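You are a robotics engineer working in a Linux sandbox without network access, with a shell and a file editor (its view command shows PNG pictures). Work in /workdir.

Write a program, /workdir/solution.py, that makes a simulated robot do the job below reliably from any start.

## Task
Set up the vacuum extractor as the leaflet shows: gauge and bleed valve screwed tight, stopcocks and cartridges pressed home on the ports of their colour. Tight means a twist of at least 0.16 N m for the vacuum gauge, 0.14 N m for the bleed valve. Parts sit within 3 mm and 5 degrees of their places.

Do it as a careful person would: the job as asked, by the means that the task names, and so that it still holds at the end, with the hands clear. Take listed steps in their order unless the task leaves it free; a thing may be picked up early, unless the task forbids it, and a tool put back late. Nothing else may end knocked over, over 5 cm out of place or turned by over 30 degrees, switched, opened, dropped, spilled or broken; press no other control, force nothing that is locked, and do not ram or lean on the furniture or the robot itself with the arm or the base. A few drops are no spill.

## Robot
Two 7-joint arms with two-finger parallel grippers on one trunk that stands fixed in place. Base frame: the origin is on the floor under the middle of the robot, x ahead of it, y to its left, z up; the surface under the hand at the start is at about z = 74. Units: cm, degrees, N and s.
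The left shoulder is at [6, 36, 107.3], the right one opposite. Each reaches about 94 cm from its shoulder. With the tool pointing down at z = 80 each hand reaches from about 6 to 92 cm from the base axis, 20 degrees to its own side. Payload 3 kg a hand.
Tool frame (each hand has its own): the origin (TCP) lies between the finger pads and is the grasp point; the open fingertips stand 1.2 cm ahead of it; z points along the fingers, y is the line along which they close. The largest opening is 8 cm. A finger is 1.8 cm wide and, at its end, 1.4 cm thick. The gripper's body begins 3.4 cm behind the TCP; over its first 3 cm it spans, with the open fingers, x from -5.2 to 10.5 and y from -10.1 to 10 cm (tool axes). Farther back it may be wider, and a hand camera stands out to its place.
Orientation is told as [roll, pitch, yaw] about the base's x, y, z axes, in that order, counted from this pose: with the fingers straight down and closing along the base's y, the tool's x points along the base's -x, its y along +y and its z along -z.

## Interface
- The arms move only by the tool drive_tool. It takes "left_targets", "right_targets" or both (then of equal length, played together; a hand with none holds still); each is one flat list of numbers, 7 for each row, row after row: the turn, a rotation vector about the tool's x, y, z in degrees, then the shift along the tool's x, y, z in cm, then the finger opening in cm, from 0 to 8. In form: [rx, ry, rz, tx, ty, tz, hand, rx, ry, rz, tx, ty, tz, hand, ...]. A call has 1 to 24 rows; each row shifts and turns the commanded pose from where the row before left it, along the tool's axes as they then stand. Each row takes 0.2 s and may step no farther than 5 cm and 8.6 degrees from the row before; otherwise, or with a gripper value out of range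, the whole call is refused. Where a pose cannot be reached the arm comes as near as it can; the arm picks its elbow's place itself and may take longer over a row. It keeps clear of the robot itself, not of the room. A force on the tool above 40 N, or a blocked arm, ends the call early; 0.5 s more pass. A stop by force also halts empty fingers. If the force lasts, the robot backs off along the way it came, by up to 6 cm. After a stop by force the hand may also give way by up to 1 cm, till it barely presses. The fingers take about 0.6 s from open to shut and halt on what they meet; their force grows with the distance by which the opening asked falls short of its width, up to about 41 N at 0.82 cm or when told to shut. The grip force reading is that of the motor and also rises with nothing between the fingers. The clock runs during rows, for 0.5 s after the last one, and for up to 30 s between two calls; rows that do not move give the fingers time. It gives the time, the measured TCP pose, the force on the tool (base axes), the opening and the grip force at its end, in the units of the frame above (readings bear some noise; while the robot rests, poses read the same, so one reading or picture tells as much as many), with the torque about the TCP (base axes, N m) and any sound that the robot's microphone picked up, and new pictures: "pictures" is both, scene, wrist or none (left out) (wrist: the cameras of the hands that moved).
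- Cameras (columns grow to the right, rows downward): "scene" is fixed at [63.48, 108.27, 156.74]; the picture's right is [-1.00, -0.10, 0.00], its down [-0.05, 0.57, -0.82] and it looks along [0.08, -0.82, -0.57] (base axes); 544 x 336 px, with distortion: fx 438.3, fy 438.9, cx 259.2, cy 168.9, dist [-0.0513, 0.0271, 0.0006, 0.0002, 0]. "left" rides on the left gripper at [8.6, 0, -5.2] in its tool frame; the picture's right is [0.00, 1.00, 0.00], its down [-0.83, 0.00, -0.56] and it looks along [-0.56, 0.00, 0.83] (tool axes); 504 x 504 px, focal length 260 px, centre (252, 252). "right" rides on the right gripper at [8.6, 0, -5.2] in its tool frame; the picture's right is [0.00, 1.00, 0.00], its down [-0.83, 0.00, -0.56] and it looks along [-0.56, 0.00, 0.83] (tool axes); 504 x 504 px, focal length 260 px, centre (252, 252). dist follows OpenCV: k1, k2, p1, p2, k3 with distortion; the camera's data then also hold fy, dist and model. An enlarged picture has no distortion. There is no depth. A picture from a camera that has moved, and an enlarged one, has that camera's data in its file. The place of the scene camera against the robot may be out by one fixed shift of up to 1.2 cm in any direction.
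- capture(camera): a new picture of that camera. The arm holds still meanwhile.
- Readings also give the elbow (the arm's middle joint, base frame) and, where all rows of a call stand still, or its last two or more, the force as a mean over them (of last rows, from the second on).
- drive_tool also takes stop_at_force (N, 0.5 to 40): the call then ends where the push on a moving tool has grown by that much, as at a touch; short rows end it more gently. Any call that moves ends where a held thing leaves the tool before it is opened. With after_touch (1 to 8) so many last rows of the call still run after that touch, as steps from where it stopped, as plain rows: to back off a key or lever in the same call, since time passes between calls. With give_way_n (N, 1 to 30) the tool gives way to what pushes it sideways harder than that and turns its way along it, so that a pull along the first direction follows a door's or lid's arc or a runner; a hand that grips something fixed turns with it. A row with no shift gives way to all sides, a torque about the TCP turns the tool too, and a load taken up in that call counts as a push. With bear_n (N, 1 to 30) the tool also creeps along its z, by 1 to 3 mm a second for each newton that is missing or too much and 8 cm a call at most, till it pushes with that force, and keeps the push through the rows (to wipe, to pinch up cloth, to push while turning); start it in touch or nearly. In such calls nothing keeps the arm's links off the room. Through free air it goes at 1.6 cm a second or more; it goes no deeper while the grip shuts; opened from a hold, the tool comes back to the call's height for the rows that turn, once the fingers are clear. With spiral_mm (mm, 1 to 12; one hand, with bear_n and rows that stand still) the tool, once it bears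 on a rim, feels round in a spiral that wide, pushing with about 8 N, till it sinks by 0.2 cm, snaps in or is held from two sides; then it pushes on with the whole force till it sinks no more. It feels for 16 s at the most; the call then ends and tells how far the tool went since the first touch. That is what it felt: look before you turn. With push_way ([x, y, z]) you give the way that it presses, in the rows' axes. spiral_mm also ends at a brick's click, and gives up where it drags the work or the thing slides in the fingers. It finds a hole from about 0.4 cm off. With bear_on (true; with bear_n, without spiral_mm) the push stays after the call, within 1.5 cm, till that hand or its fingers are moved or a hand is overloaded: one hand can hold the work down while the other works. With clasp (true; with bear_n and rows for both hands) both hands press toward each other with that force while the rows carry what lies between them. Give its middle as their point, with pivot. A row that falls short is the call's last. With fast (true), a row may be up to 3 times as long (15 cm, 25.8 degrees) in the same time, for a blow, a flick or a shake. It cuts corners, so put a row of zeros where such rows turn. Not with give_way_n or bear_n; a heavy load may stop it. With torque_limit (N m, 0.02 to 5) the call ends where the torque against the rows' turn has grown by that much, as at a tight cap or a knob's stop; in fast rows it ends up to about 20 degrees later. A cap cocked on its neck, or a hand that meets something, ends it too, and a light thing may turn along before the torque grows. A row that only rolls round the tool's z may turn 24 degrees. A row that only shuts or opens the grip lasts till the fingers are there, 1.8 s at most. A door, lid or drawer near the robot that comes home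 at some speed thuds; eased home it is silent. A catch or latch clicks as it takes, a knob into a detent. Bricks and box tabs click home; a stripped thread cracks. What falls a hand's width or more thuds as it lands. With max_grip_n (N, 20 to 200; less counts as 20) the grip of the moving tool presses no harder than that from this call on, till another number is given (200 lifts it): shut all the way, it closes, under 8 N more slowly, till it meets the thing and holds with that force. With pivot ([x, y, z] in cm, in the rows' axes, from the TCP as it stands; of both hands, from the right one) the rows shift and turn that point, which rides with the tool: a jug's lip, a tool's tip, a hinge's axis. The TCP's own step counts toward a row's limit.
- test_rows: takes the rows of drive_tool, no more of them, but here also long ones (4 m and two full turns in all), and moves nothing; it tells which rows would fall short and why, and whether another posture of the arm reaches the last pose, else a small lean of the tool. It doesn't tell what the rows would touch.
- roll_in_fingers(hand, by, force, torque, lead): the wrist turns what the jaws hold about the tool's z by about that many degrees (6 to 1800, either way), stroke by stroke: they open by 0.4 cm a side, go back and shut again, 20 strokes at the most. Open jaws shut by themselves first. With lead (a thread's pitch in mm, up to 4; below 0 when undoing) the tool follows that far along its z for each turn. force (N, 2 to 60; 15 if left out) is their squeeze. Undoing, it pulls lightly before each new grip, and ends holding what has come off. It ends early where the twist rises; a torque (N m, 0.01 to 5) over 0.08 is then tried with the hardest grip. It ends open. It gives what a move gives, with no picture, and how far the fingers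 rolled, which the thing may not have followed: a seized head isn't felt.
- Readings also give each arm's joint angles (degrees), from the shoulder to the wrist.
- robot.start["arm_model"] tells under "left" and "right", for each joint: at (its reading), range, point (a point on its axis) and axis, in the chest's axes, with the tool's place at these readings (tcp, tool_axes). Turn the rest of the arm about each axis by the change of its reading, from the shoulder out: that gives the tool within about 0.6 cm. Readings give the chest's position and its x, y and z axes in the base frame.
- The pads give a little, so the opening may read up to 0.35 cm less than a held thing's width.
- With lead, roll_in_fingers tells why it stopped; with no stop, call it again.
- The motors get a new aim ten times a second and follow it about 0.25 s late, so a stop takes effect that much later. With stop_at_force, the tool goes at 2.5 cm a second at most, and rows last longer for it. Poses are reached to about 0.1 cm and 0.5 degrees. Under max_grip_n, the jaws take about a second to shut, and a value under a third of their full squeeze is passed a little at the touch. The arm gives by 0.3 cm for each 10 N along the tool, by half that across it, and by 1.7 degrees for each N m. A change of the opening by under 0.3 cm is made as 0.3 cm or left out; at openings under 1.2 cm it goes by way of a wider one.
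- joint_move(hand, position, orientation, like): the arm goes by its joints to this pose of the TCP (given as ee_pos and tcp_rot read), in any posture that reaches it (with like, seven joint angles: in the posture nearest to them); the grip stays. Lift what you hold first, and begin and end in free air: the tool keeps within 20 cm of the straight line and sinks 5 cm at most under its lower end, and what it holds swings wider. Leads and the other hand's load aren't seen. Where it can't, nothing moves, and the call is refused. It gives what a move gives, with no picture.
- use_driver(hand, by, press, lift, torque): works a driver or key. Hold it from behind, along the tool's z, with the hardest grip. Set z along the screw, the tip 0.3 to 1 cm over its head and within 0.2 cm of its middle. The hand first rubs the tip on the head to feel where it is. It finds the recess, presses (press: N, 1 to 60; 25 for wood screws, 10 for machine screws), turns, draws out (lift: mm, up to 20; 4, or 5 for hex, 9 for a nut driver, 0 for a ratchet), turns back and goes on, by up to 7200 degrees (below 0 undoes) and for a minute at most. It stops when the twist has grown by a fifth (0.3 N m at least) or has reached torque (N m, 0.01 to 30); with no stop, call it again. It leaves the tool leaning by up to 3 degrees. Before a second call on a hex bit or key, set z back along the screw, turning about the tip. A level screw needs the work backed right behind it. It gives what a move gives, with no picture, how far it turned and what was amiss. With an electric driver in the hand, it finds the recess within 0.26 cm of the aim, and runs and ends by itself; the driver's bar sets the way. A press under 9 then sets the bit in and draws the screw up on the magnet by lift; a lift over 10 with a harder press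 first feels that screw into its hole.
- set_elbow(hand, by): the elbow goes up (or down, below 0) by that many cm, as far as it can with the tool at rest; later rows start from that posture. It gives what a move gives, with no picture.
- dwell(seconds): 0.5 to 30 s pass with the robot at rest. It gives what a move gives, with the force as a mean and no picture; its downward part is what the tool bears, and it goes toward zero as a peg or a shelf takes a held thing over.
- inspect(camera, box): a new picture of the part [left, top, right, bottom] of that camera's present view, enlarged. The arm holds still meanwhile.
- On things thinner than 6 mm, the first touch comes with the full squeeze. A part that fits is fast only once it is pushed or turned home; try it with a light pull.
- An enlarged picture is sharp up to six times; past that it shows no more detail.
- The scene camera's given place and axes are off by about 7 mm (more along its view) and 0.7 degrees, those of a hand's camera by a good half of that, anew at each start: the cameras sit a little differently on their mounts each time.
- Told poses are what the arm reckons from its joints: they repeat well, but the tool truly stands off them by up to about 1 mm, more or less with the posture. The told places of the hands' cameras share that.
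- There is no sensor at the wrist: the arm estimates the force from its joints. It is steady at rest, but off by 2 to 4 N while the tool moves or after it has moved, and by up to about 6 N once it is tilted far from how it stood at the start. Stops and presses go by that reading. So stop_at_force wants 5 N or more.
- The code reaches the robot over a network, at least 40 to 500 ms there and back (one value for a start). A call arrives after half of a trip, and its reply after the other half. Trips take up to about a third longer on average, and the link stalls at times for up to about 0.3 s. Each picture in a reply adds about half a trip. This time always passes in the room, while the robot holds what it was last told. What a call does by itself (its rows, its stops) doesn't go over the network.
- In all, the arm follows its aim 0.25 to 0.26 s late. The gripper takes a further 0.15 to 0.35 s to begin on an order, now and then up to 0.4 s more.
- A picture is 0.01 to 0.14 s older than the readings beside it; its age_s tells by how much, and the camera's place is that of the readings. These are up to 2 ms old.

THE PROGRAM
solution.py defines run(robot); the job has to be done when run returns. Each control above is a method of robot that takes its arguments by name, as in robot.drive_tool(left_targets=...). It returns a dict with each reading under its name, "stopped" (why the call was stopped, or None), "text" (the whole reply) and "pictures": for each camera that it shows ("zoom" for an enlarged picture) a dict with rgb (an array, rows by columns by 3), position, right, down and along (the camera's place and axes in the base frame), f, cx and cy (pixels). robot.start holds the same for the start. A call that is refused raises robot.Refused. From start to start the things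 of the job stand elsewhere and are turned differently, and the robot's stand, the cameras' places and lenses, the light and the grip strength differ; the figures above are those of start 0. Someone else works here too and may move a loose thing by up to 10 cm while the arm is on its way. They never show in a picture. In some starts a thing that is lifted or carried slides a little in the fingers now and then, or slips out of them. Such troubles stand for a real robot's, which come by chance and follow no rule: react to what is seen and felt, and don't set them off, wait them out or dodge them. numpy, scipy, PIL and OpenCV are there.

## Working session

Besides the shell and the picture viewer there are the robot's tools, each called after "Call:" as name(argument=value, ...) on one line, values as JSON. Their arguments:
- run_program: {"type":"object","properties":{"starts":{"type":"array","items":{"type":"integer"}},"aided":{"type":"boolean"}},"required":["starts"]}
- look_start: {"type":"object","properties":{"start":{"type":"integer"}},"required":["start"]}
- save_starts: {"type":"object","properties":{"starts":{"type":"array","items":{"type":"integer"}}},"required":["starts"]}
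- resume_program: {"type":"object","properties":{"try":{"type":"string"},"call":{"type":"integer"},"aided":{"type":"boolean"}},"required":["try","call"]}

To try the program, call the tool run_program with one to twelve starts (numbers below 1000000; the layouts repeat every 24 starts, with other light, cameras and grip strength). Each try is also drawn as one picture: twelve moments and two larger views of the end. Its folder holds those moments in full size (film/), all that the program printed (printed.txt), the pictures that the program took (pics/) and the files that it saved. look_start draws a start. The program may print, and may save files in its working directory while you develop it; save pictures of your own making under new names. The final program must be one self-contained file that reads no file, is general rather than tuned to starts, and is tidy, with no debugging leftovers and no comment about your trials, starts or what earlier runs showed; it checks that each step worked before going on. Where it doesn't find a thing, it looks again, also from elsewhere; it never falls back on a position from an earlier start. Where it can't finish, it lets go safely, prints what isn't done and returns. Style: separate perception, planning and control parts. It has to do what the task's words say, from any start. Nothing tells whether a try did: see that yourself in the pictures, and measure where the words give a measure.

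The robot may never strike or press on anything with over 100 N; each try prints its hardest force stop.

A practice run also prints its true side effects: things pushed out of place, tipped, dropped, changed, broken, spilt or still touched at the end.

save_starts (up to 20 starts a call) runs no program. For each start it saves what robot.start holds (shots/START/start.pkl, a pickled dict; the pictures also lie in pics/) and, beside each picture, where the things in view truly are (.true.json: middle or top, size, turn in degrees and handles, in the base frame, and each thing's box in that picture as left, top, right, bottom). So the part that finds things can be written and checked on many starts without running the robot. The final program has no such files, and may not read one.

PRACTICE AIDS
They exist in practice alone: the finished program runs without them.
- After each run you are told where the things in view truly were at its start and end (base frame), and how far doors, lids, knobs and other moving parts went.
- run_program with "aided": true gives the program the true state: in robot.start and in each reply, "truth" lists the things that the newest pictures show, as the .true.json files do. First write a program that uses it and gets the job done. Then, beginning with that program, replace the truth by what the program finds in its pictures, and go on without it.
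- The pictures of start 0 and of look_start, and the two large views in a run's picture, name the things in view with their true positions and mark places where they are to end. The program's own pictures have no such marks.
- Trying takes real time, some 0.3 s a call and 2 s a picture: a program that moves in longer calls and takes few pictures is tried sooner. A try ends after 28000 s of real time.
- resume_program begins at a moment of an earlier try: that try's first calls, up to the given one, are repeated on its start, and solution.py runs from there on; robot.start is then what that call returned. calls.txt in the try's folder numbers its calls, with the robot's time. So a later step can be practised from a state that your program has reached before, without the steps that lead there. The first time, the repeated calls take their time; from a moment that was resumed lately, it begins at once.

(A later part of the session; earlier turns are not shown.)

```bash
cd /workdir && cat src/1_geometry.py
```

```text
"""Sets up the vacuum extractor in the leaflet's order.

Steps: tank, rack, four tubes, lid, gauge and bleed valve, stopcocks, cartridges.
Sections: geometry, models, perception, planning, control, job.
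Units are cm, degrees, N and N m; a pose is a 4 x 4 matrix in the base frame.
"""
import itertools
from contextlib import suppress

import cv2
import numpy as np
from scipy.spatial.transform import Rotation


class Trouble(Exception):
    """A step did not go as it should."""


class Moved(Trouble):
    """A thing has been found at another place, so what was planned for it no longer holds."""


# ======================================================================
# Geometry
# ======================================================================

def frame(x=0.0, y=0.0, z=0.0, yaw=0.0):
    pose = turn(0, 0, yaw)
    pose[:3, 3] = x, y, z
    return pose


def turn(rx, ry, rz):
    """The pose of a rotation vector."""
    pose = np.eye(4)
    pose[:3, :3] = Rotation.from_rotvec([rx, ry, rz], degrees=True).as_matrix()
    return pose


def rotvec(pose):
    return Rotation.from_matrix(pose[:3, :3]).as_rotvec(degrees=True)


def inv(pose):
    return np.linalg.inv(pose)


def apply(pose, points):
    return np.asarray(points, float) @ pose[:3, :3].T + pose[:3, 3]


def moved(pose, shift):
    """The pose shifted along the base axes."""
    return frame(*shift) @ pose


def raised(pose, height):
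    return moved(pose, (0, 0, height))


def yaw_of(pose):
    return float(np.degrees(np.arctan2(pose[1, 0], pose[0, 0])))


def tilt_of(pose):
    return float(np.degrees(np.arccos(np.clip(pose[2, 2], -1, 1))))


def upright(pose):
    return frame(*pose[:3, 3], yaw_of(pose))


def wrap(angle):
    return (angle + 180) % 360 - 180


def apart(a, b):
    """Distance and angle between two poses."""
    step = inv(a) @ b
    return float(np.linalg.norm(step[:3, 3])), float(np.linalg.norm(rotvec(step)))


FINGERS_DOWN = np.diag([-1.0, 1.0, -1.0, 1.0])


def tool_at(point, yaw=0.0, pitch=0.0):
    """A tool pose; with a pitch above 0 the fingers lean toward the camera's side."""
    return frame(*point, yaw) @ turn(0, pitch, 0) @ FINGERS_DOWN


# ======================================================================
# Models of the things
# ======================================================================

class Shape:
    """A rigid thing in its own frame: the edges it shows and the room it takes."""

    def __init__(self):
        self.points = np.zeros((0, 3))
        self.tangents = np.zeros((0, 3))
        self.pillars = []
        self.solids = []

    def _edge(self, points, tangents):
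        self.points = np.vstack([self.points, points])
        self.tangents = np.vstack([self.tangents, tangents])
        return self

    def ring(self, x, y, z, radius, count=24):
        angle = np.linspace(0, 2 * np.pi, count, endpoint=False)
        cos, sin, zero = np.cos(angle), np.sin(angle), np.zeros(count)
        return self._edge(np.c_[x + radius * cos, y + radius * sin, z + zero], np.c_[-sin, cos, zero])

    def line(self, start, end, spacing=0.5):
        start, span = np.array(start, float), np.subtract(end, start)
        length = np.linalg.norm(span)
        count = max(2, round(length / spacing))
        share = (np.arange(count)[:, None] + 0.5) / count
        return self._edge(start + share * span, np.tile(span / length, (count, 1)))

    def rectangle(self, half_x, half_y, z, corner=0.2):
        for side in (-1, 1):
            self.line((corner - half_x, side * half_y, z), (half_x - corner, side * half_y, z))
            self.line((side * half_x, corner - half_y, z), (side * half_x, half_y - corner, z), 0.35)
        return self

    def pillar(self, x, y, radius, z0, z1):
        """The outline of an upright cylinder, which depends on where it is seen from."""
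        self.pillars.append((x, y, radius, z0, z1))
        return self

    def cylinder(self, x, y, radius, z0, z1, opaque=True):
        self.solids.append((True, np.array([x, y, (z0 + z1) / 2]),
                            np.array([radius, radius, (z1 - z0) / 2]), opaque))
        return self

    def box(self, low, high, opaque=True):
        self.solids.append((False, np.add(low, high) / 2, np.abs(np.subtract(high, low)) / 2, opaque))
        return self

    def joined(self, parts):
        """A new shape: this one with upright parts, given as (shape, (x, y, z))."""
        whole = Shape()
        for shape, (x, y, z) in [(self, (0, 0, 0)), *parts]:
            whole._edge(shape.points + (x, y, z), shape.tangents)
            whole.pillars += [(px + x, py + y, r, z0 + z, z1 + z) for px, py, r, z0, z1 in shape.pillars]
            whole.solids += [(kind, mid + (x, y, z), half, opaque) for kind, mid, half, opaque in shape.solids]
        return whole

    def edges(self, eye):
        """Points and tangents of the edges that the thing itself does not hide from the eye."""
        seen = Shape()._edge(self.points, self.tangents)
        for x, y, radius, z0, z1 in self.pillars:
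            distance = np.hypot(eye[0] - x, eye[1] - y)
            if distance > 1.5 * radius:
                bearing = np.arctan2(eye[1] - y, eye[0] - x)
                for angle in bearing + np.arccos(radius / distance) * np.array([-1, 1]):
                    px, py = x + radius * np.cos(angle), y + radius * np.sin(angle)
                    seen.line((px, py, z0), (px, py, z1), 0.15 if z1 - z0 < 3 else 0.3)
        shown = ~self.hides(seen.points, eye, -0.03)
        return seen.points[shown], seen.tangents[shown]

    def hides(self, points, eye, margin):
        """Which of the points lie behind the opaque solids, grown by the margin."""
        ray = eye - points
        ray[np.abs(ray) < 1e-9] = 1e-9
        hidden = np.zeros(len(points), bool)
        for is_round, middle, half, opaque in self.solids:
            if not opaque:
                continue
            start, size = points - middle, half + margin
            first, second = (-size - start) / ray, (size - start) / ray
            enter, leave = np.minimum(first, second).max(1), np.maximum(first, second).min(1)
            if is_round:
                a, b = (ray[:, :2] ** 2).sum(1), (ray[:, :2] * start[:, :2]).sum(1)
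                root = np.sqrt(np.maximum(b * b - a * ((start[:, :2] ** 2).sum(1) - size[0] ** 2), 0))
                enter, leave = np.maximum(enter, (-b - root) / a), np.minimum(leave, (root - b) / a)
            hidden |= np.maximum(enter, 0) < np.minimum(leave, 1)
        return hidden

    @property
    def bounds(self):
        middles, halves = (np.array([solid[k] for solid in self.solids]) for k in (1, 2))
        return (middles - halves).min(0), (middles + halves).max(0)

    @property
    def corners(self):
        return np.array(list(itertools.product(*zip(*self.bounds))))

    def distance(self, points):
        """The least distance of the points from the solids; below 0 inside them."""
        least = np.inf
        for is_round, middle, half, _ in self.solids:
            out = np.abs(points - middle) - half
            if is_round:
                out = np.c_[np.linalg.norm((points - middle)[:, :2], axis=1) - half[0], out[:, 2]]
            gap = np.linalg.norm(np.maximum(out, 0), axis=1) + np.minimum(out.max(1), 0)
            least = min(least, gap.min())
        return least

    def skin(self, spacing=0.5):
        """Points spread over the surface of the solids."""
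        skin = []
        for is_round, middle, half, _ in self.solids:
            axes = [np.linspace(-h, h, int(np.ceil(2 * h / spacing)) + 1) for h in half]
            grid = np.stack(np.meshgrid(*axes), -1).reshape(-1, 3)
            grid = grid[np.isclose(np.abs(grid), half).any(1)]
            if is_round:
                grid[:, :2] /= np.maximum(np.linalg.norm(grid[:, :2], axis=1) / half[0], 1)[:, None]
            skin.append(middle + grid)
        return np.vstack(skin)


BENCH = 74.0
# Long things lie along their own x and face their own -y; z = 0 is their foot.
PORTS = (-6.6, -2.8, 2.8, 6.6)
BOSSES = {"gauge": -10.4, "valve": 10.4}
SLOTS = (-6.75, -2.25, 2.25, 6.75)
COLOURS = ("red", "yellow", "green", "blue")
TANK_RIM = 11.7
TANK_FLOOR = 1.0
RACK_BASE = 0.4
RACK_SHELF = 6.0
LID_UNDERSIDE = 2.4
LID_TOP = 3.4
SOCKET_TOP = 4.4
BOSS_TOP = 5.2
STOPCOCK_FOOT = 3.65
CARTRIDGE_FOOT = 6.25
STEM = 1.05
HEIGHT = {"rack": 10.1, "lid": 5.2, "tube": 9.7, "gauge": 3.9, "valve": 3.7, "stopcock": 3.5, "cartridge": 7.4}
WIDTH = {"tank": 0.6, "rack": 1.4, "lid": 6.9, "tube": 1.6, "gauge": 4.0, "valve": 2.6, "stopcock": 1.2, "cartridge": 1.55}


def feet_shape():
    """The tank's feet, which show more sharply than its glass."""
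    shape = Shape()
    for x, y in itertools.product((-10, 10), (-2.8, 2.8)):
        shape.ring(x, y, 0.1, 0.795, 32)
    return shape


def tank_shape():
    shape = feet_shape().rectangle(12.15, 4.16, 11.57)
    for x, y in itertools.product((-1, 1), repeat=2):
        shape.line((12.1 * x, 4.1 * y, 0.5), (12.1 * x, 4.1 * y, 11), 1.0)
    for side in (-1, 1):
        shape.line((-3, -4.2, 2.25 + 0.67 * side), (3, -4.2, 2.25 + 0.67 * side), 0.4)
        shape.line((3 * side, -4.2, 1.6), (3 * side, -4.2, 2.9), 0.3)
        shape.box((-12.2, 3.6 * side, 0), (12.2, 4.2 * side, TANK_RIM), False)
        shape.box((11.6 * side, -4.2, 0), (12.2 * side, 4.2, TANK_RIM), False)
    return shape.box((-12.2, -4.2, 0), (12.2, 4.2, TANK_FLOOR), False)


def rack_shape():
    shape = Shape().rectangle(11.455, 3.47, 0.34, 0.6).box((-11.45, -3.47, 0), (11.45, 3.47, 0.34))
    for z in (1.79, RACK_SHELF):
        shape.rectangle(9.0, 1.6, z).box((-9, -1.6, z - 0.4), (9, 1.6, z))
        for x in PORTS:
            shape.ring(x, 0, z, 0.848)
    shape.ring(0, 0, 10.1, 0.55).pillar(0, 0, 0.7, 6.1, 9.9)
    return shape.cylinder(0, 0, 0.7, 0, 10.05)


def lid_shape():
    shape = Shape().rectangle(12.18, 4.195, 3.27).rectangle(12.18, 4.195, 2.55)
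    shape.box((-12.18, -4.195, 2.55), (12.18, 4.195, 3.27))
    for x in PORTS:
        shape.ring(x, 0, 3.43, 1.187, 40).ring(x, 0, SOCKET_TOP, 0.652)
        shape.cylinder(x, 0, 0.65, LID_TOP, SOCKET_TOP)
    for x in BOSSES.values():
        shape.ring(x, 0, BOSS_TOP, 1.095, 32).ring(x, 0, BOSS_TOP, 0.62).ring(x, 0, LID_TOP, 1.1, 32)
        shape.pillar(x, 0, 1.095, LID_TOP, BOSS_TOP).cylinder(x, 0, 1.095, LID_TOP - 0.1, BOSS_TOP)
    for x, y in itertools.product((-11.1, 11.1), (-3.15, 3.15)):
        shape.cylinder(x, y, 0.4, 0, LID_UNDERSIDE)
    return shape


def tube_shape():
    shape = Shape().ring(0, 0, 7.34, 0.82, 32).ring(0, 0, 8.94, 0.82, 32).ring(0, 0, 9.66, 0.8)
    shape.pillar(0, 0, 0.82, 7.34, 8.94).pillar(0, 0, 0.8, 0.3, 7.3)
    return shape.cylinder(0, 0, 0.82, 7.34, 8.94).cylinder(0, 0, 0.8, 0, 9.7, False)


def gauge_shape():
    shape = Shape().ring(0, 0, 3.9, 1.8, 64).pillar(0, 0, 1.99, 1.9, 3.75).ring(0, 0, 1.85, 1.98, 48)
    shape.pillar(0, 0, 0.5, 0.2, STEM).ring(0, 0, 0.17, 0.5)
    return shape.cylinder(0, 0, 1.99, 1.8, 3.85).cylinder(0, 0, 0.75, STEM, 1.8).cylinder(0, 0, 0.5, 0, STEM)


def valve_shape():
    shape = Shape().ring(0, 0, 3.67, 1.22, 48).pillar(0, 0, 1.283, 2.15, 3.55).ring(0, 0, 2.13, 1.274, 32)
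    shape.pillar(0, 0, 0.496, 0.2, STEM).ring(0, 0, 0.1, 0.5).ring(0, 0, 1.14, 0.8)
    return shape.cylinder(0, 0, 1.25, 2.05, 3.66).cylinder(0, 0, 0.8, STEM, 2.05).cylinder(0, 0, 0.49, 0, STEM)


def stopcock_shape():
    shape = Shape().ring(0, 0, 3.49, 0.622, 32).ring(0, 0, 3.49, 0.323, 16).ring(0, 0, 0.864, 0.622, 32)
    shape.pillar(0, 0, 0.62, 0.9, 3.4).ring(0, 0, 0.05, 0.177, 16).pillar(0, 0, 0.184, 0.1, 0.7)
    for side in (-1, 1):
        shape.line((0.163 * side, -1.38, 1.1), (0.163 * side, -1.38, 2.65), 0.2)
        shape.line((0.163 * side, -1.03, 2.1), (0.163 * side, -1.03, 2.65), 0.2)
        for z in (1.01, 2.72):
            shape.line((0.163 * side, -1.32, z), (0.163 * side, -1.07, z), 0.1)
    shape.cylinder(0, 0, 0.615, 0.8, 3.49).cylinder(0, 0, 0.18, 0, 0.8)
    return shape.box((-0.17, -1.38, 1.01), (0.17, -1.03, 2.72)).box((-0.28, -1.0, 1.35), (0.28, -0.5, 1.95))


def cartridge_shape():
    shape = Shape().ring(0, 0, 7.4, 1.046, 40).ring(0, 0, 7.4, 0.655).ring(0, 0, 7.21, 1.054, 32)
    shape.ring(0, 0, 4.82, 0.794, 32).ring(0, 0, 6.61, 0.804, 32).ring(0, 0, 1.17, 0.77).ring(0, 0, 0.06, 0.18, 16)
    shape.pillar(0, 0, 0.794, 4.82, 6.6).pillar(0, 0, 0.77, 1.2, 4.8).pillar(0, 0, 0.185, 0.1, 0.7)
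    return shape.cylinder(0, 0, 0.77, 1.1, 7.2).cylinder(0, 0, 1.045, 7.2, 7.4).cylinder(0, 0, 0.18, 0, 1.1)


def holder_shape(half_x, half_y, height):
    shape = Shape().rectangle(half_x, half_y, height).rectangle(half_x, half_y, 0.02)
    return shape.box((-half_x, -half_y, -0.5), (half_x, half_y, height))


def hand_shape(opening):
    """The gripper in its tool frame."""
    shape = Shape().box((-1.9, -10, -6), (1.9, 10, -3.45)).box((-2.6, -10.2, -12), (2.6, 10.2, -6))
    shape.box((-5.2, -1.7, -8.5), (-2.5, 1.7, -4.5)).box((6.7, -1.5, -8.5), (11.2, 1.5, -3.4), False)
    shape.cylinder(0, 0, 4.6, -24, -11, False)
    for side in (-1, 1):
        for half_x, inner, outer, z0, z1 in ((0.9, 0, 1.42, -0.6, 1.17), (0.95, 0.85, 1.75, -1.1, -0.6),
                                             (1.0, 1.1, 2.15, -1.7, -1.1), (1.05, 1.05, 2.55, -3.45, -1.7)):
            shape.box((-half_x, side * (opening / 2 + inner), z0), (half_x, side * (opening / 2 + outer), z1))
    return shape


SHAPES = {"tank": tank_shape(), "rack": rack_shape(), "lid": lid_shape(), "tube": tube_shape(),
          "gauge": gauge_shape(), "valve": valve_shape(), "stopcock": stopcock_shape(),
          "cartridge": cartridge_shape(),
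          "tube holder": holder_shape(8.8, 2.06, 3.42), "fitting holder": holder_shape(4.75, 1.75, 1.65),
          "stopcock holder": holder_shape(8.22, 1.48, 1.4), "cartridge holder": holder_shape(8.78, 2.03, 3.6)}

# What each holder is delivered with: kind, and the place of its foot.
STOCK = {"tube holder": [("tube", (x, 0, 0.5)) for x in SLOTS],
         "fitting holder": [("gauge", (-3, 0, 0.6)), ("valve", (3, 0, 0.6))],
         "stopcock holder": [("stopcock", (x, 0, 0.63)) for x in SLOTS],
         "cartridge holder": [("cartridge", (x, 0, 0.52)) for x in SLOTS]}


class Thing:
    """A thing with its place; it rides with its carrier (a thing or an arm), if it has one."""

    def __init__(self, kind, pose, carrier=None):
        self.kind, self.shape, self.colour, self.fitted = kind, SHAPES[kind], None, False
        self.carrier, self.local, self.load = None, pose, []
        self.put(pose, carrier)

    def __str__(self):
        return f"{self.colour} {self.kind}" if self.colour else self.kind

    @property
    def pose(self):
        return self.local if self.carrier is None else self.carrier.pose @ self.local

    @pose.setter
    def pose(self, pose):
        self.local = pose if self.carrier is None else inv(self.carrier.pose) @ pose

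    def put(self, pose, carrier):
        if self.carrier is not None:
            self.carrier.load.remove(self)
        if carrier is not None:
            carrier.load.append(self)
        self.carrier = carrier
        self.pose = pose

    @property
    def root(self):
        """The thing that stands on the bench and bears this one."""
        return self.carrier.root if isinstance(self.carrier, Thing) else self

    @property
    def family(self):
        """The thing and all that rides with it."""
        return [self] + [thing for part in self.load for thing in part.family]

    @property
    def whole(self):
        """The shape with all that rides with it."""
        return self.shape.joined([(part.whole, part.local[:3, 3]) for part in self.load])
```

```bash
cd /workdir && cat src/2_perception.py
```

```text
# ======================================================================
# Perception
# ======================================================================

class View:
    """A picture with its camera, and the things known to stand in the way."""

    def __init__(self, picture, correction, screens=()):
        self.rgb = picture["rgb"]
        self.smooth = cv2.GaussianBlur(self.rgb.astype(np.float32), (0, 0), 0.8)
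        self.told = camera_pose(picture)
        self.pose = self.told @ correction
        self.focal = picture["f"]
        self.centre = np.array([picture["cx"], picture["cy"]]) - 0.5
        self.size = np.array(self.rgb.shape[1::-1])
        self.screens = list(screens)
        self.fields = {}

    @property
    def eye(self):
        return self.pose[:3, 3]

    def project(self, points):
        local = (points - self.eye) @ self.pose[:3, :3]
        return self.centre + self.focal * local[..., :2] / np.maximum(local[..., 2:], 0.1)

    def normals(self, points, tangents):
        along = self.project(points + 0.01 * tangents) - self.project(points)
        along /= np.linalg.norm(along, axis=-1, keepdims=True) + 1e-12
        return np.stack([-along[..., 1], along[..., 0]], -1)

    def scale(self, point):
        """Pixels per cm at a point."""
        return self.focal / max(1.0, (point - self.eye) @ self.pose[:3, 2])

    def shows(self, points):
        pixels = self.project(points)
        shown = ((pixels > 3) & (pixels < self.size - 4)).all(1)
        for shape, pose in self.screens:
            back = inv(pose)
            shown &= ~shape.hides(apply(back, points), apply(back, self.eye), 0.04)
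        return shown

    def edges(self, shape, pose):
        """The edge points of a shape that show in this picture, with their tangents."""
        points, tangents = shape.edges(apply(inv(pose), self.eye))
        points, tangents = apply(pose, points), tangents @ pose[:3, :3].T
        shown = self.shows(points)
        return points[shown], tangents[shown]

    def field(self, blur=0.0):
        """Edge directions as doubled angles; the length saturates at 1 with the contrast."""
        if not self.fields:
            gx, gy = (cv2.Sobel(self.smooth, cv2.CV_32F, *order, scale=1 / 8) for order in ((1, 0), (0, 1)))
            field = np.dstack([(gx * gx - gy * gy).sum(2), (2 * gx * gy).sum(2)])
            power = np.linalg.norm(field, axis=2, keepdims=True)
            self.fields[0] = field / (power + max(6.0, 10 * float(np.median(power))))
        blur = round(2 * blur) / 2
        if blur not in self.fields:
            self.fields[blur] = cv2.GaussianBlur(self.fields[0], (0, 0), blur)
        return self.fields[blur]

    def colours(self, points):
        """The colours at those of the points that show."""
        pixels = np.rint(self.project(points[self.shows(points)])).astype(int)
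        return self.smooth[pixels[:, 1], pixels[:, 0]]


def camera_pose(picture):
    pose = frame(*picture["position"])
    axes = np.column_stack([picture["right"], picture["down"], picture["along"]])
    pose[:3, :3] = Rotation.from_matrix(axes).as_matrix()
    return pose


def sweep(view, shape, pose, shifts, blur, most=160):
    """How well the picture's edges agree with the shape, for each shift of its pose."""
    points, tangents = view.edges(shape, pose)
    if len(points) < 8:
        return np.zeros(len(shifts))
    some = np.unique(np.linspace(0, len(points) - 1, most).astype(int))
    points, tangents = points[some], tangents[some]
    axes = view.pose[:3, :3]
    local, offsets = np.float32((points - view.eye) @ axes), np.float32(shifts @ axes)
    zoom = np.float32(view.focal) / np.maximum(offsets[:, 2:] + local[:, 2], np.float32(0.1))
    u, v = ((offsets[:, k:k + 1] + local[:, k]) * zoom + np.float32(view.centre[k]) for k in (0, 1))
    seen = cv2.remap(view.field(blur), u, v, cv2.INTER_LINEAR).reshape(len(shifts), -1)
    return seen @ np.float32(doubled(view.normals(points, tangents))).ravel() / len(points)


def doubled(directions):
    return np.c_[directions[:, 0] ** 2 - directions[:, 1] ** 2, 2 * directions.prod(1)]


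def candidates(view, shape, poses, spans, step, count=1, axes=np.eye(3)[:2]):
    """Those of the poses, each shifted along two axes within the spans, that agree best with the picture."""
    ranges = (np.arange(-round(span / step), round(span / step) + 1) * step for span in spans)
    shifts = np.stack(np.meshgrid(*ranges), -1).reshape(-1, 2) @ axes
    blur = 0.45 * step * view.scale(poses[0][:3, 3])
    scores = np.array([sweep(view, shape, pose, shifts, blur) for pose in poses])
    found = []
    for _ in range(count):
        row, column = np.unravel_index(scores.argmax(), scores.shape)
        found.append(moved(poses[row], shifts[column]))
        alike = [apart(pose, poses[row])[1] < 10 for pose in poses]
        scores[np.ix_(alike, np.linalg.norm(shifts - shifts[column], axis=1) < 2.5 * step)] = -1
    return found


def spun(pose, angles):
    """The pose turned about the upright through its origin, by each of the angles."""
    return [frame(*pose[:3, 3], angle) @ frame(*-pose[:3, 3]) @ pose for angle in angles]


def edge_offsets(view, pixels, normals, reach):
    """Where the picture's edge lies along each normal (pixels), and its contrast."""
    steps = np.arange(-reach - 1, reach + 1.01, 0.5)
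    profile = 0
    for side in (-2, 0, 2):
        spots = pixels[:, None] + steps[:, None] * normals[:, None] + side * (normals[:, None, ::-1] * (-1, 1))
        profile = profile + cv2.remap(view.smooth, spots.astype(np.float32), None, cv2.INTER_CUBIC,
                                      borderMode=cv2.BORDER_REPLICATE) / 3
    slope = np.linalg.norm(profile[:, 2:] - profile[:, :-2], axis=2)
    before, middle, after, steps = slope[:, :-2], slope[:, 1:-1], slope[:, 2:], steps[2:-2]
    merit = np.where((middle >= before) & (middle > after), middle, 0) * np.exp(-(steps / reach) ** 2)
    best = (np.arange(len(pixels)), merit.argmax(1))
    bend = np.minimum(before[best] - 2 * middle[best] + after[best], -1e-6)
    offsets = steps[best[1]] + np.clip(0.25 * (before[best] - after[best]) / bend, -0.5, 0.5)
    return offsets, np.where(merit[best] > 0, middle[best], 0)


def edge_equations(view, shape, pose, reach, frames):
    """Weighted linear equations for the small motions, in the frames, that lay the shape on the picture."""
    points, tangents = view.edges(shape, pose)
    if len(points) == 0:
        return np.zeros((0, 6 * len(frames))), np.zeros(0)
    normals = view.normals(points, tangents)
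    offsets, contrast = edge_offsets(view, view.project(points), normals, reach)
    weight = np.sqrt(np.clip((contrast - 1.5) / 8, 0, 1) / (1 + (offsets / max(0.6, reach / 4)) ** 2))
    local = (points - view.eye) @ view.pose[:3, :3]
    pull = np.c_[normals, -(normals * local[:, :2]).sum(1) / local[:, 2]] * (view.focal / local[:, 2:])
    pull = pull @ view.pose[:3, :3].T
    columns = []
    for about in frames:
        columns += [pull @ about[:3, :3], np.cross(points - about[:3, 3], pull) @ about[:3, :3] * np.pi / 180]
    weight /= EDGE_NOISE
    return np.hstack(columns) * weight[:, None], offsets * weight


def twist(motion):
    return frame(*motion[:3]) @ turn(*motion[3:])


# The error of one edge point in pixels, allowing for neighbours that err alike.
EDGE_NOISE = 2.5
# How far a pose is trusted: along x, y, z and about x, y, z.
STANDING = (3, 3, 0.06, 0.1, 0.1, 20)
FREE = (3, 3, 1, 3, 3, 20)


def fit(views, shape, guess, trust, slack=0.25, about=None):
    """The pose that lays the shape's edges on the pictures', from a guess that is off by up to the slack."""
    about = upright(guess) if about is None else about
    prior = np.diag(1 / np.array(trust, float))
    motion, pose = np.zeros(6), guess
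    for share in (1, 1, 0.6, 0.6, 0.3, 0.3, 0.15, 0.1, 0, 0):
        blocks = [edge_equations(view, shape, pose, max(2.5, share * slack * view.scale(pose[:3, 3])),
                                 [about @ frame(*motion[:3])]) for view in views]
        matrix = np.vstack([block[0] for block in blocks] + [prior])
        wanted = np.concatenate([block[1] for block in blocks] + [-prior @ motion])
        motion = motion + np.linalg.lstsq(matrix, wanted, rcond=None)[0]
        pose = about @ twist(motion) @ inv(about) @ guess
    return pose


def agreement(views, shape, pose):
    """The share, roughly, of the shape's edges that the pictures bear out."""
    marks = []
    for view in views:
        points, tangents = view.edges(shape, pose)
        if len(points):
            seen = cv2.remap(view.field(), np.float32(view.project(points))[None], None, cv2.INTER_LINEAR)[0]
            marks.append((seen * doubled(view.normals(points, tangents))).sum(1))
    count = sum(map(len, marks))
    return float(np.concatenate(marks).sum() / max(count, 30)) if count else 0.0


def standing(pose):
    return frame(*pose[:2, 3], BENCH, yaw_of(pose))


def best_fit(view, shape, guesses, trust, slack, about=None):
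    """The agreement and the pose of the best fit; the first guess has the benefit of the doubt."""
    poses = [fit([view], shape, guess, trust, slack, about) for guess in guesses]
    marks = [agreement([view], shape, pose) for pose in poses]
    best = np.argmax(np.add(marks, 0.05 * (np.arange(len(marks)) == 0)))
    return marks[best], poses[best]


def fit_standing(view, shape, pose):
    """Agreement and pose of a thing that stands on the bench within about 2 cm of a pose."""
    pose = standing(pose)
    rough = candidates(view, shape, spun(pose, range(-5, 6)), (2, 2), 0.2)[0]
    return best_fit(view, shape, [pose, rough], STANDING, 0.25)


def fit_held(view, shape, pose, tool):
    """Agreement and pose of a part that may have slid and swung between the pads."""
    swung = [tool @ turn(0, angle, 0) @ inv(tool) @ pose for angle in np.arange(-15, 15.1, 1.5)]
    rough = candidates(view, shape, swung, (0.8, 1.4), 0.08, 3, tool[:3, [0, 2]].T)
    return best_fit(view, shape, [pose, *rough], (0.15, 0.05, 0.15, 0.5, 2, 1.5), 0.15, tool)


def search_bench(view, shape, middle, spans):
    """Where on the bench a thing that faces the robot shows best: (agreement, pose), the best first."""
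    found = []
    for rough in candidates(view, shape, spun(frame(*middle, BENCH), range(-170, -9, 4)), spans, 0.55, 12):
        near = candidates(view, shape, spun(rough, np.arange(-4, 4.1, 1.33)), (0.6, 0.6), 0.15)
        found.append(best_fit(view, shape, near, (3, 3, 0.2, 0.2, 0.2, 20), 0.3))
    return sorted(found, key=lambda entry: -entry[0])


def calibrate(groups, shape, poses):
    """The correction of a hand camera's mount, from groups of views of one standing thing.

    The views of a group differ only by a turn of the wrist. The poses are the thing's as each
    view shows it by the told mount. Gives the correction and the thing's pose.
    """
    views = [view for group in groups for view in group]
    seen = [inv(view.told) @ pose for view, pose in zip(views, poses)]
    corners = np.array(list(itertools.product((-8, 8), (-3, 3), (0, 6))), float)
    start = frame(*np.mean([pose[:2, 3] for pose in poses], 0), BENCH, yaw_of(poses[0]))
    trust = np.r_[[0.6] * 3, [0.6] * 3, 5, 5, 0.01, 0.1, 0.1, 20, ([0.04] * 3 + [0.06] * 3) * len(groups)]
    values = np.zeros(len(trust))
    for reach in (None, None, 8, 5, 4, 3, 2.5, 2.5, 2.5):
        correction, pose = twist(values[:6]), start @ twist(values[6:12])
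        matrix, wanted = [np.diag(1 / trust)], [-values / trust]
        for index, group in enumerate(groups):
            columns = np.r_[:12, 12 + 6 * index:18 + 6 * index]
            there = pose @ twist(values[columns[12:]])
            for view in group:
                view.pose = view.told @ correction
                frames = [view.pose, there, there]
                if reach is None:
                    shown = apply(view.pose @ seen[views.index(view)], corners)
                    block, error = point_equations(apply(there, corners), shown, frames)
                else:
                    block, error = edge_equations(view, shape, there, reach, frames)
                rows = np.zeros((len(error), len(values)))
                rows[:, columns] = block * np.repeat([-1, 1, 1], 6)
                matrix.append(rows)
                wanted.append(error)
        values = values + np.linalg.lstsq(np.vstack(matrix), np.concatenate(wanted), rcond=None)[0]
    return twist(values[:6]), start @ twist(values[6:12])


def point_equations(points, targets, frames):
    """Linear equations for the small motions, in the frames, that bring points onto targets."""
    pull, spots = np.tile(np.eye(3), (len(points), 1)) / 0.15, np.repeat(points, 3, 0)
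    columns = []
    for about in frames:
        columns += [pull @ about[:3, :3], np.cross(spots - about[:3, 3], pull) @ about[:3, :3] * np.pi / 180]
    return np.hstack(columns), (targets - points).ravel() / 0.15


HUES = {"red": 2, "yellow": 46, "green": 145, "blue": 225}


def colour_name(colours):
    """The name of the strong colour that most of the samples have, or None."""
    if len(colours) == 0:
        return None
    hsv = cv2.cvtColor(np.float32(colours)[None] / 255, cv2.COLOR_RGB2HSV)[0]
    strong = (hsv[:, 1] > 0.42) & (hsv[:, 2] > 0.1)
    votes = {name: np.mean(strong & (np.abs(wrap(hsv[:, 0] - hue)) < 25)) for name, hue in HUES.items()}
    name = max(votes, key=votes.get)
    return name if votes[name] > 0.4 else None


def ring_colour(view, pose, x, z, radius):
    return colour_name(view.colours(apply(pose, Shape().ring(x, 0, z, radius).points)))
```

```bash
cd /workdir && cat src/3_planning.py src/4_control.py
```

```text
# ======================================================================
# Planning
# ======================================================================

SIGN = {"left": 1, "right": -1}
# The hand that handles each part.
SIDE = {"tank": "left", "rack": "left", "tube": "left", "gauge": "left", "valve": "left",
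        "lid": "right", "stopcock": "right", "cartridge": "right"}
# The hands keep short of this x, behind which the leaflet leans on the wall.
BACK = 94.0


def split(tool, side):
    """A tool's orientation as a lean (rotation vector) after a yaw, counted within the wrist's range."""
    axis = np.cross((0, 0, -1), tool[:3, 2])
    lean = axis * np.degrees(np.arcsin(min(1, np.linalg.norm(axis)))) / max(np.linalg.norm(axis), 1e-9)
    middle = -85 * SIGN[side]
    return np.r_[lean, middle + wrap(yaw_of(turn(*-lean) @ tool @ FINGERS_DOWN) - middle)]


def between(start, goal, side, step, angle=8.0):
    """Tool poses along the straight way, without the start."""
    first, last = (np.r_[pose[:3, 3], split(pose, side)] for pose in (start, goal))
    span = last - first
    count = int(np.ceil(max(np.linalg.norm(span[:3]) / step, np.linalg.norm(span[3:]) / angle, 1)))
    return [frame(*values[:3]) @ turn(*values[3:6]) @ tool_at((0, 0, 0), values[6])
            for values in np.linspace(first, last, count + 1)[1:]]


def route(start, goal, side, body, things, floor, margin=1.5):
    """Tool poses from start to goal that carry the body's points (tool frame) over the floor and the things."""
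    poses = [start] + between(start, goal, side, 3.0)
    clouds = [apply(pose, body) for pose in poses]
    needed = np.array([pose[2, 3] + max(lift_over(points, things, margin), floor - points[:, 2].min())
                       for pose, points in zip(poses, clouds)])
    needed = np.max([needed, np.r_[needed[1:], 0], np.r_[0, needed[:-1]]], axis=0)
    heights = np.minimum(np.maximum.accumulate(needed), np.maximum.accumulate(needed[::-1])[::-1])
    poses = [raised(pose, height - pose[2, 3]) for pose, height in zip(poses, heights)]
    return [poses[0], *poses, poses[-1], goal, goal]


def lift_over(points, things, margin):
    """How far the points must rise to pass over the things."""
    lift = 0
    for thing in things:
        level = inv(upright(thing.pose))
        corners, local = apply(level @ thing.pose, thing.shape.corners), apply(level, points)
        low, high = corners.min(0) - margin, corners.max(0) + margin
        over = ((local > low) & (local < high))[:, :2].all(1)
        if over.any():
            lift = max(lift, high[2] - local[over, 2].min())
    return lift


def reach_margin(tool, side):
    """How much farther the arm could stretch; below 0 where the pose is beyond the arm or the wrist."""
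    arm = tool[:3, 3] - 20.7 * tool[:3, 2] - (6, 36 * SIGN[side], 107.3)
    along = arm @ tool[:3, 2]
    stretch = np.hypot(np.linalg.norm(arm - along * tool[:3, 2]) - 8.8, along)
    wrist = SIGN[side] * (split(tool, side)[3] - np.degrees(np.arctan2(arm[1], arm[0])))
    return min(71.9 - stretch, (wrist + 195) / 3, (80 - wrist) / 3)


def clearance(points, things, enough=3.0):
    """The least distance, up to enough, of the points from the bench and the things."""
    least = min(enough, points[:, 2].min() - BENCH, (BACK + 0.3 * (points[:, 2] - BENCH) - points[:, 0]).min())
    for thing in things:
        local = apply(inv(thing.pose), points)
        low, high = thing.shape.bounds
        near = local[((local > low - least) & (local < high + least)).all(1)]
        if len(near) and least > 0:
            least = min(least, thing.shape.distance(near))
    return least


def hand_points(opening):
    """The gripper's skin, closely spaced near the fingers."""
    fine, coarse = hand_shape(opening).skin(0.5), hand_shape(opening).skin(1.5)
    return np.vstack([fine[fine[:, 2] > -5], coarse[coarse[:, 2] <= -5]])


def pose_cost(tool, side, hand, things, rise):
    """How ill suited a tool pose is, with the way up from it; infinite where it is no option."""
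    margin = min(reach_margin(tool, side), reach_margin(raised(tool, rise), side))
    if margin < 0.8:
        return np.inf
    room = clearance(apply(tool, hand), things, 1.0)
    if room < 0.12:
        return np.inf
    return 1 / room + 2 * max(0, 3.5 - margin) + abs(split(tool, side)[3] + 60 * SIGN[side]) / 200


# For each part: the height of the TCP over its foot, the yaws of the hand against it, and whether it may lean.
# A stopcock turns between the pads unless they meet a pair of its six flats.
ANY_YAW = range(0, 360, 10)
GRIPS = {"rack": (9.4, (0, 90, 180, 270), False), "lid": (4.72, (90, 270), False),
         "tube": (9.55, ANY_YAW, True), "gauge": (3.1, ANY_YAW, False), "valve": (3.25, ANY_YAW, False),
         "stopcock": (4.08, range(0, 360, 60), False), "cartridge": (6.2, ANY_YAW, True)}
# These sit alike however they are turned about their axis.
ROUND = ("tube", "valve", "cartridge")


def plan_place(kind, grip, seat, side, things):
    """The cost and the tool pose that put a part, held at grip (in the tool frame), on its seat."""
    hand = hand_points(WIDTH[kind] + 0.7)
    tools = [seat @ turn(0, 0, spin) @ inv(grip) for spin in (ANY_YAW if kind in ROUND else (0,))]
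    return min(((pose_cost(tool, side, hand, things, 8), tool) for tool in tools), key=lambda entry: entry[0])


def pick_options(part, side, things):
    """The cost and the tool pose, in the part's frame, of each way to take the part; the best first."""
    height, yaws, may_lean = GRIPS[part.kind]
    hand = hand_points(WIDTH[part.kind] + 0.9)
    options = []
    for lean, yaw in itertools.product((0, 10, -10, 20, -20, 30, -30) if may_lean else (0,), yaws):
        hold = tool_at((0, 0, height), yaw, lean)
        options.append((pose_cost(part.pose @ hold, side, hand, things, 8) + max(lean, -1.5 * lean) / 5, hold))
    return sorted((entry for entry in options if entry[0] < np.inf), key=lambda entry: entry[0])


def plan_pick(part, seat, side, things):
    """The tool pose, in the part's frame, from which the part can be taken and put on its seat."""
    least, best, placing = np.inf, None, {}
    for cost, hold in pick_options(part, side, things):
        if cost > least:
            break
        key = (hold[2] if part.kind in ROUND else hold).round(3).tobytes()
        if key not in placing:
            placing[key] = plan_place(part.kind, inv(hold), seat, side, things)[0]
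        if cost + placing[key] < least:
            least, best = cost + placing[key], hold
    if best is None:
        raise Trouble(f"no room or reach to take the {part} to its place")
    return best


def tank_grip(tank_pose):
    """The tool pose that takes the tank by the middle of its front wall."""
    return tank_pose @ tool_at((0, -3.9, TANK_RIM - 0.8))


def outline_gap(tank_pose, points):
    """The least level distance of the points from the tank's outline."""
    out = np.abs(apply(inv(tank_pose), points)[:, :2]) - (12.2, 4.2)
    return np.linalg.norm(np.maximum(out, 0), axis=1).min(initial=np.inf)


def room_needed(part, side, things):
    """For each way to take a part, the points of the hand that lie low enough to meet the closed tank."""
    hand = hand_shape(WIDTH[part.kind] + 0.9).skin(1.0)
    clouds = [apply(part.pose @ hold, hand) for _, hold in pick_options(part, side, things)
              if part.kind != "stopcock" or abs(hold[1, 1]) > 0.99]
    return [points[points[:, 2] < BENCH + TANK_RIM + 1.5] for points in clouds]


def plan_tank(tank, things):
    """A place near the tank's own where both hands reach its ports and that leaves room at the small parts."""
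    start = upright(tank.pose)
    others = np.vstack([apply(thing.pose, thing.shape.skin(1.0)) for thing in things])
    needs = [room_needed(part, SIDE[part.kind], [thing for thing in things if thing is not part])
             for part in things if part.kind in ("gauge", "valve", "stopcock")]

    def effort(place):
        margin = min(reach_margin(tool_at(apply(place, (x, 0, 22)), -60 * SIGN[side]), side)
                     for side, x in (("right", PORTS[0]), ("left", BOSSES["valve"])))
        distance, angle = apart(start, place)
        return 15 * max(0, 2.8 - margin) + (distance > 0) * 8 + distance + angle / 10

    def hindrance(place):
        for options in needs:
            free = sum(outline_gap(place, points) > 0.8 for points in options)
            if free < len(options) / 5:
                return np.inf
        if place is start:
            return 0
        if outline_gap(place, others) < 1.8:
            return np.inf
        way = between(tank_grip(start), tank_grip(place), "left", 1.5)
        return 3 * max(lift_over(apply(tool, base), things, 1.2) for tool in way)

    base = apply(inv(tank_grip(np.eye(4))), Shape().rectangle(12.2, 4.2, 0).points)
    places = [start] + [frame(x, y, start[2, 3], yaw) for x in range(58, 80) for y in range(-6, 17)
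                        for yaw in range(-110, -60, 10)]
    best, least = start, np.inf
    for cost, place in sorted(zip(map(effort, places), places), key=lambda entry: entry[0]):
        if cost > least:
            break
        cost += hindrance(place)
        if cost < least:
            best, least = place, cost
    return best


# ======================================================================
# Control
# ======================================================================

class Arm:
    """One arm with its gripper and camera."""

    def __init__(self, robot, side, readings):
        self.robot, self.side, self.readings = robot, side, readings
        self.jaws, self.load, self.heard = 8.0, [], ""
        self.mount = frame(8.6, 0, -5.2) @ turn(0, -34.1, 0) @ turn(0, 0, 90)
        self.correction = np.eye(4)

    def read(self, name):
        return np.array(self.readings[f"{self.side}_{name}"], float)

    @property
    def pose(self):
        pose = frame(*self.read("ee_pos"))
        pose[:3, :3] = Rotation.from_euler("xyz", self.read("tcp_rot"), degrees=True).as_matrix()
        return pose @ FINGERS_DOWN

    @property
    def opening(self):
        return float(self.read("opening"))

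    def holds(self, thing):
        return self.jaws == 0 and -0.45 < self.opening - WIDTH[thing.kind] < 0.25

    def call(self, control, **arguments):
        """Gives the reason why the call was stopped, or None."""
        reply = getattr(self.robot, control)(**arguments)
        self.readings.update(reply)
        self.heard += str(reply.get("heard", ""))
        return reply["stopped"]

    def drive(self, rows, **options):
        """Plays the rows; tells whether they were stopped."""
        for first in range(0, len(rows), 24):
            targets = [float(value) for row in rows[first:first + 24] for value in (*row, self.jaws)]
            stopped = self.call("drive_tool", **{f"{self.side}_targets": targets}, **options)
            for thing in self.load:
                if not self.holds(thing):
                    raise Trouble(f"the {thing} slipped from the fingers")
            if stopped:
                return True
        return False

    def feel(self, *goals, step=4.0, **options):
        """Moves through the poses; tells whether something stopped the hand."""
        poses = [self.pose]
        for goal in goals:
            poses += between(poses[-1], goal, self.side, step)
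        steps = [inv(before) @ after for before, after in zip(poses, poses[1:])]
        return self.drive([np.r_[rotvec(one), one[:3, 3]] for one in steps], **options)

    def move(self, *goals, **options):
        if self.feel(*goals, **options):
            raise Trouble(f"the {self.side} hand met something on its way")

    def rise(self, height, step=1.5):
        self.move(*[raised(self.pose, height)] * 2, step=step)

    def grip(self, opening):
        self.jaws = float(np.clip(opening, 0, 8))
        self.drive([np.zeros(6)] * 6)

    def screw(self, lead, torque):
        """Turns what the fingers hold clockwise, stroke by stroke; tells whether the twist reached the torque."""
        for _ in range(5):
            stopped = self.call("roll_in_fingers", hand=self.side, by=1080, force=15, torque=torque, lead=lead)
            self.jaws = min(8.0, self.opening)
            if stopped:
                return "rose to the torque" in stopped
        return False

    def look(self, points=None, screens=()):
        """A picture of the hand's camera, enlarged round the points."""
        box = [0, 0, 504, 504]
        if points is not None:
            local = apply(inv(self.pose @ self.mount @ self.correction), points)
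            pixels = np.clip(252 + 260 * local[:, :2] / np.maximum(local[:, 2:], 1), 0, 504)
            half = np.clip(np.ptp(pixels, axis=0).max() / 2 + 10, 42, 252)
            middle = np.clip((pixels.min(0) + pixels.max(0)) / 2, half, 504 - half)
            box = [int(value) for value in (*middle - half, *middle + half)]
        picture = self.robot.inspect(camera=self.side, box=box)["pictures"]["zoom"]
        return View(picture, self.correction, [(hand_shape(self.opening), self.pose), *screens])
```

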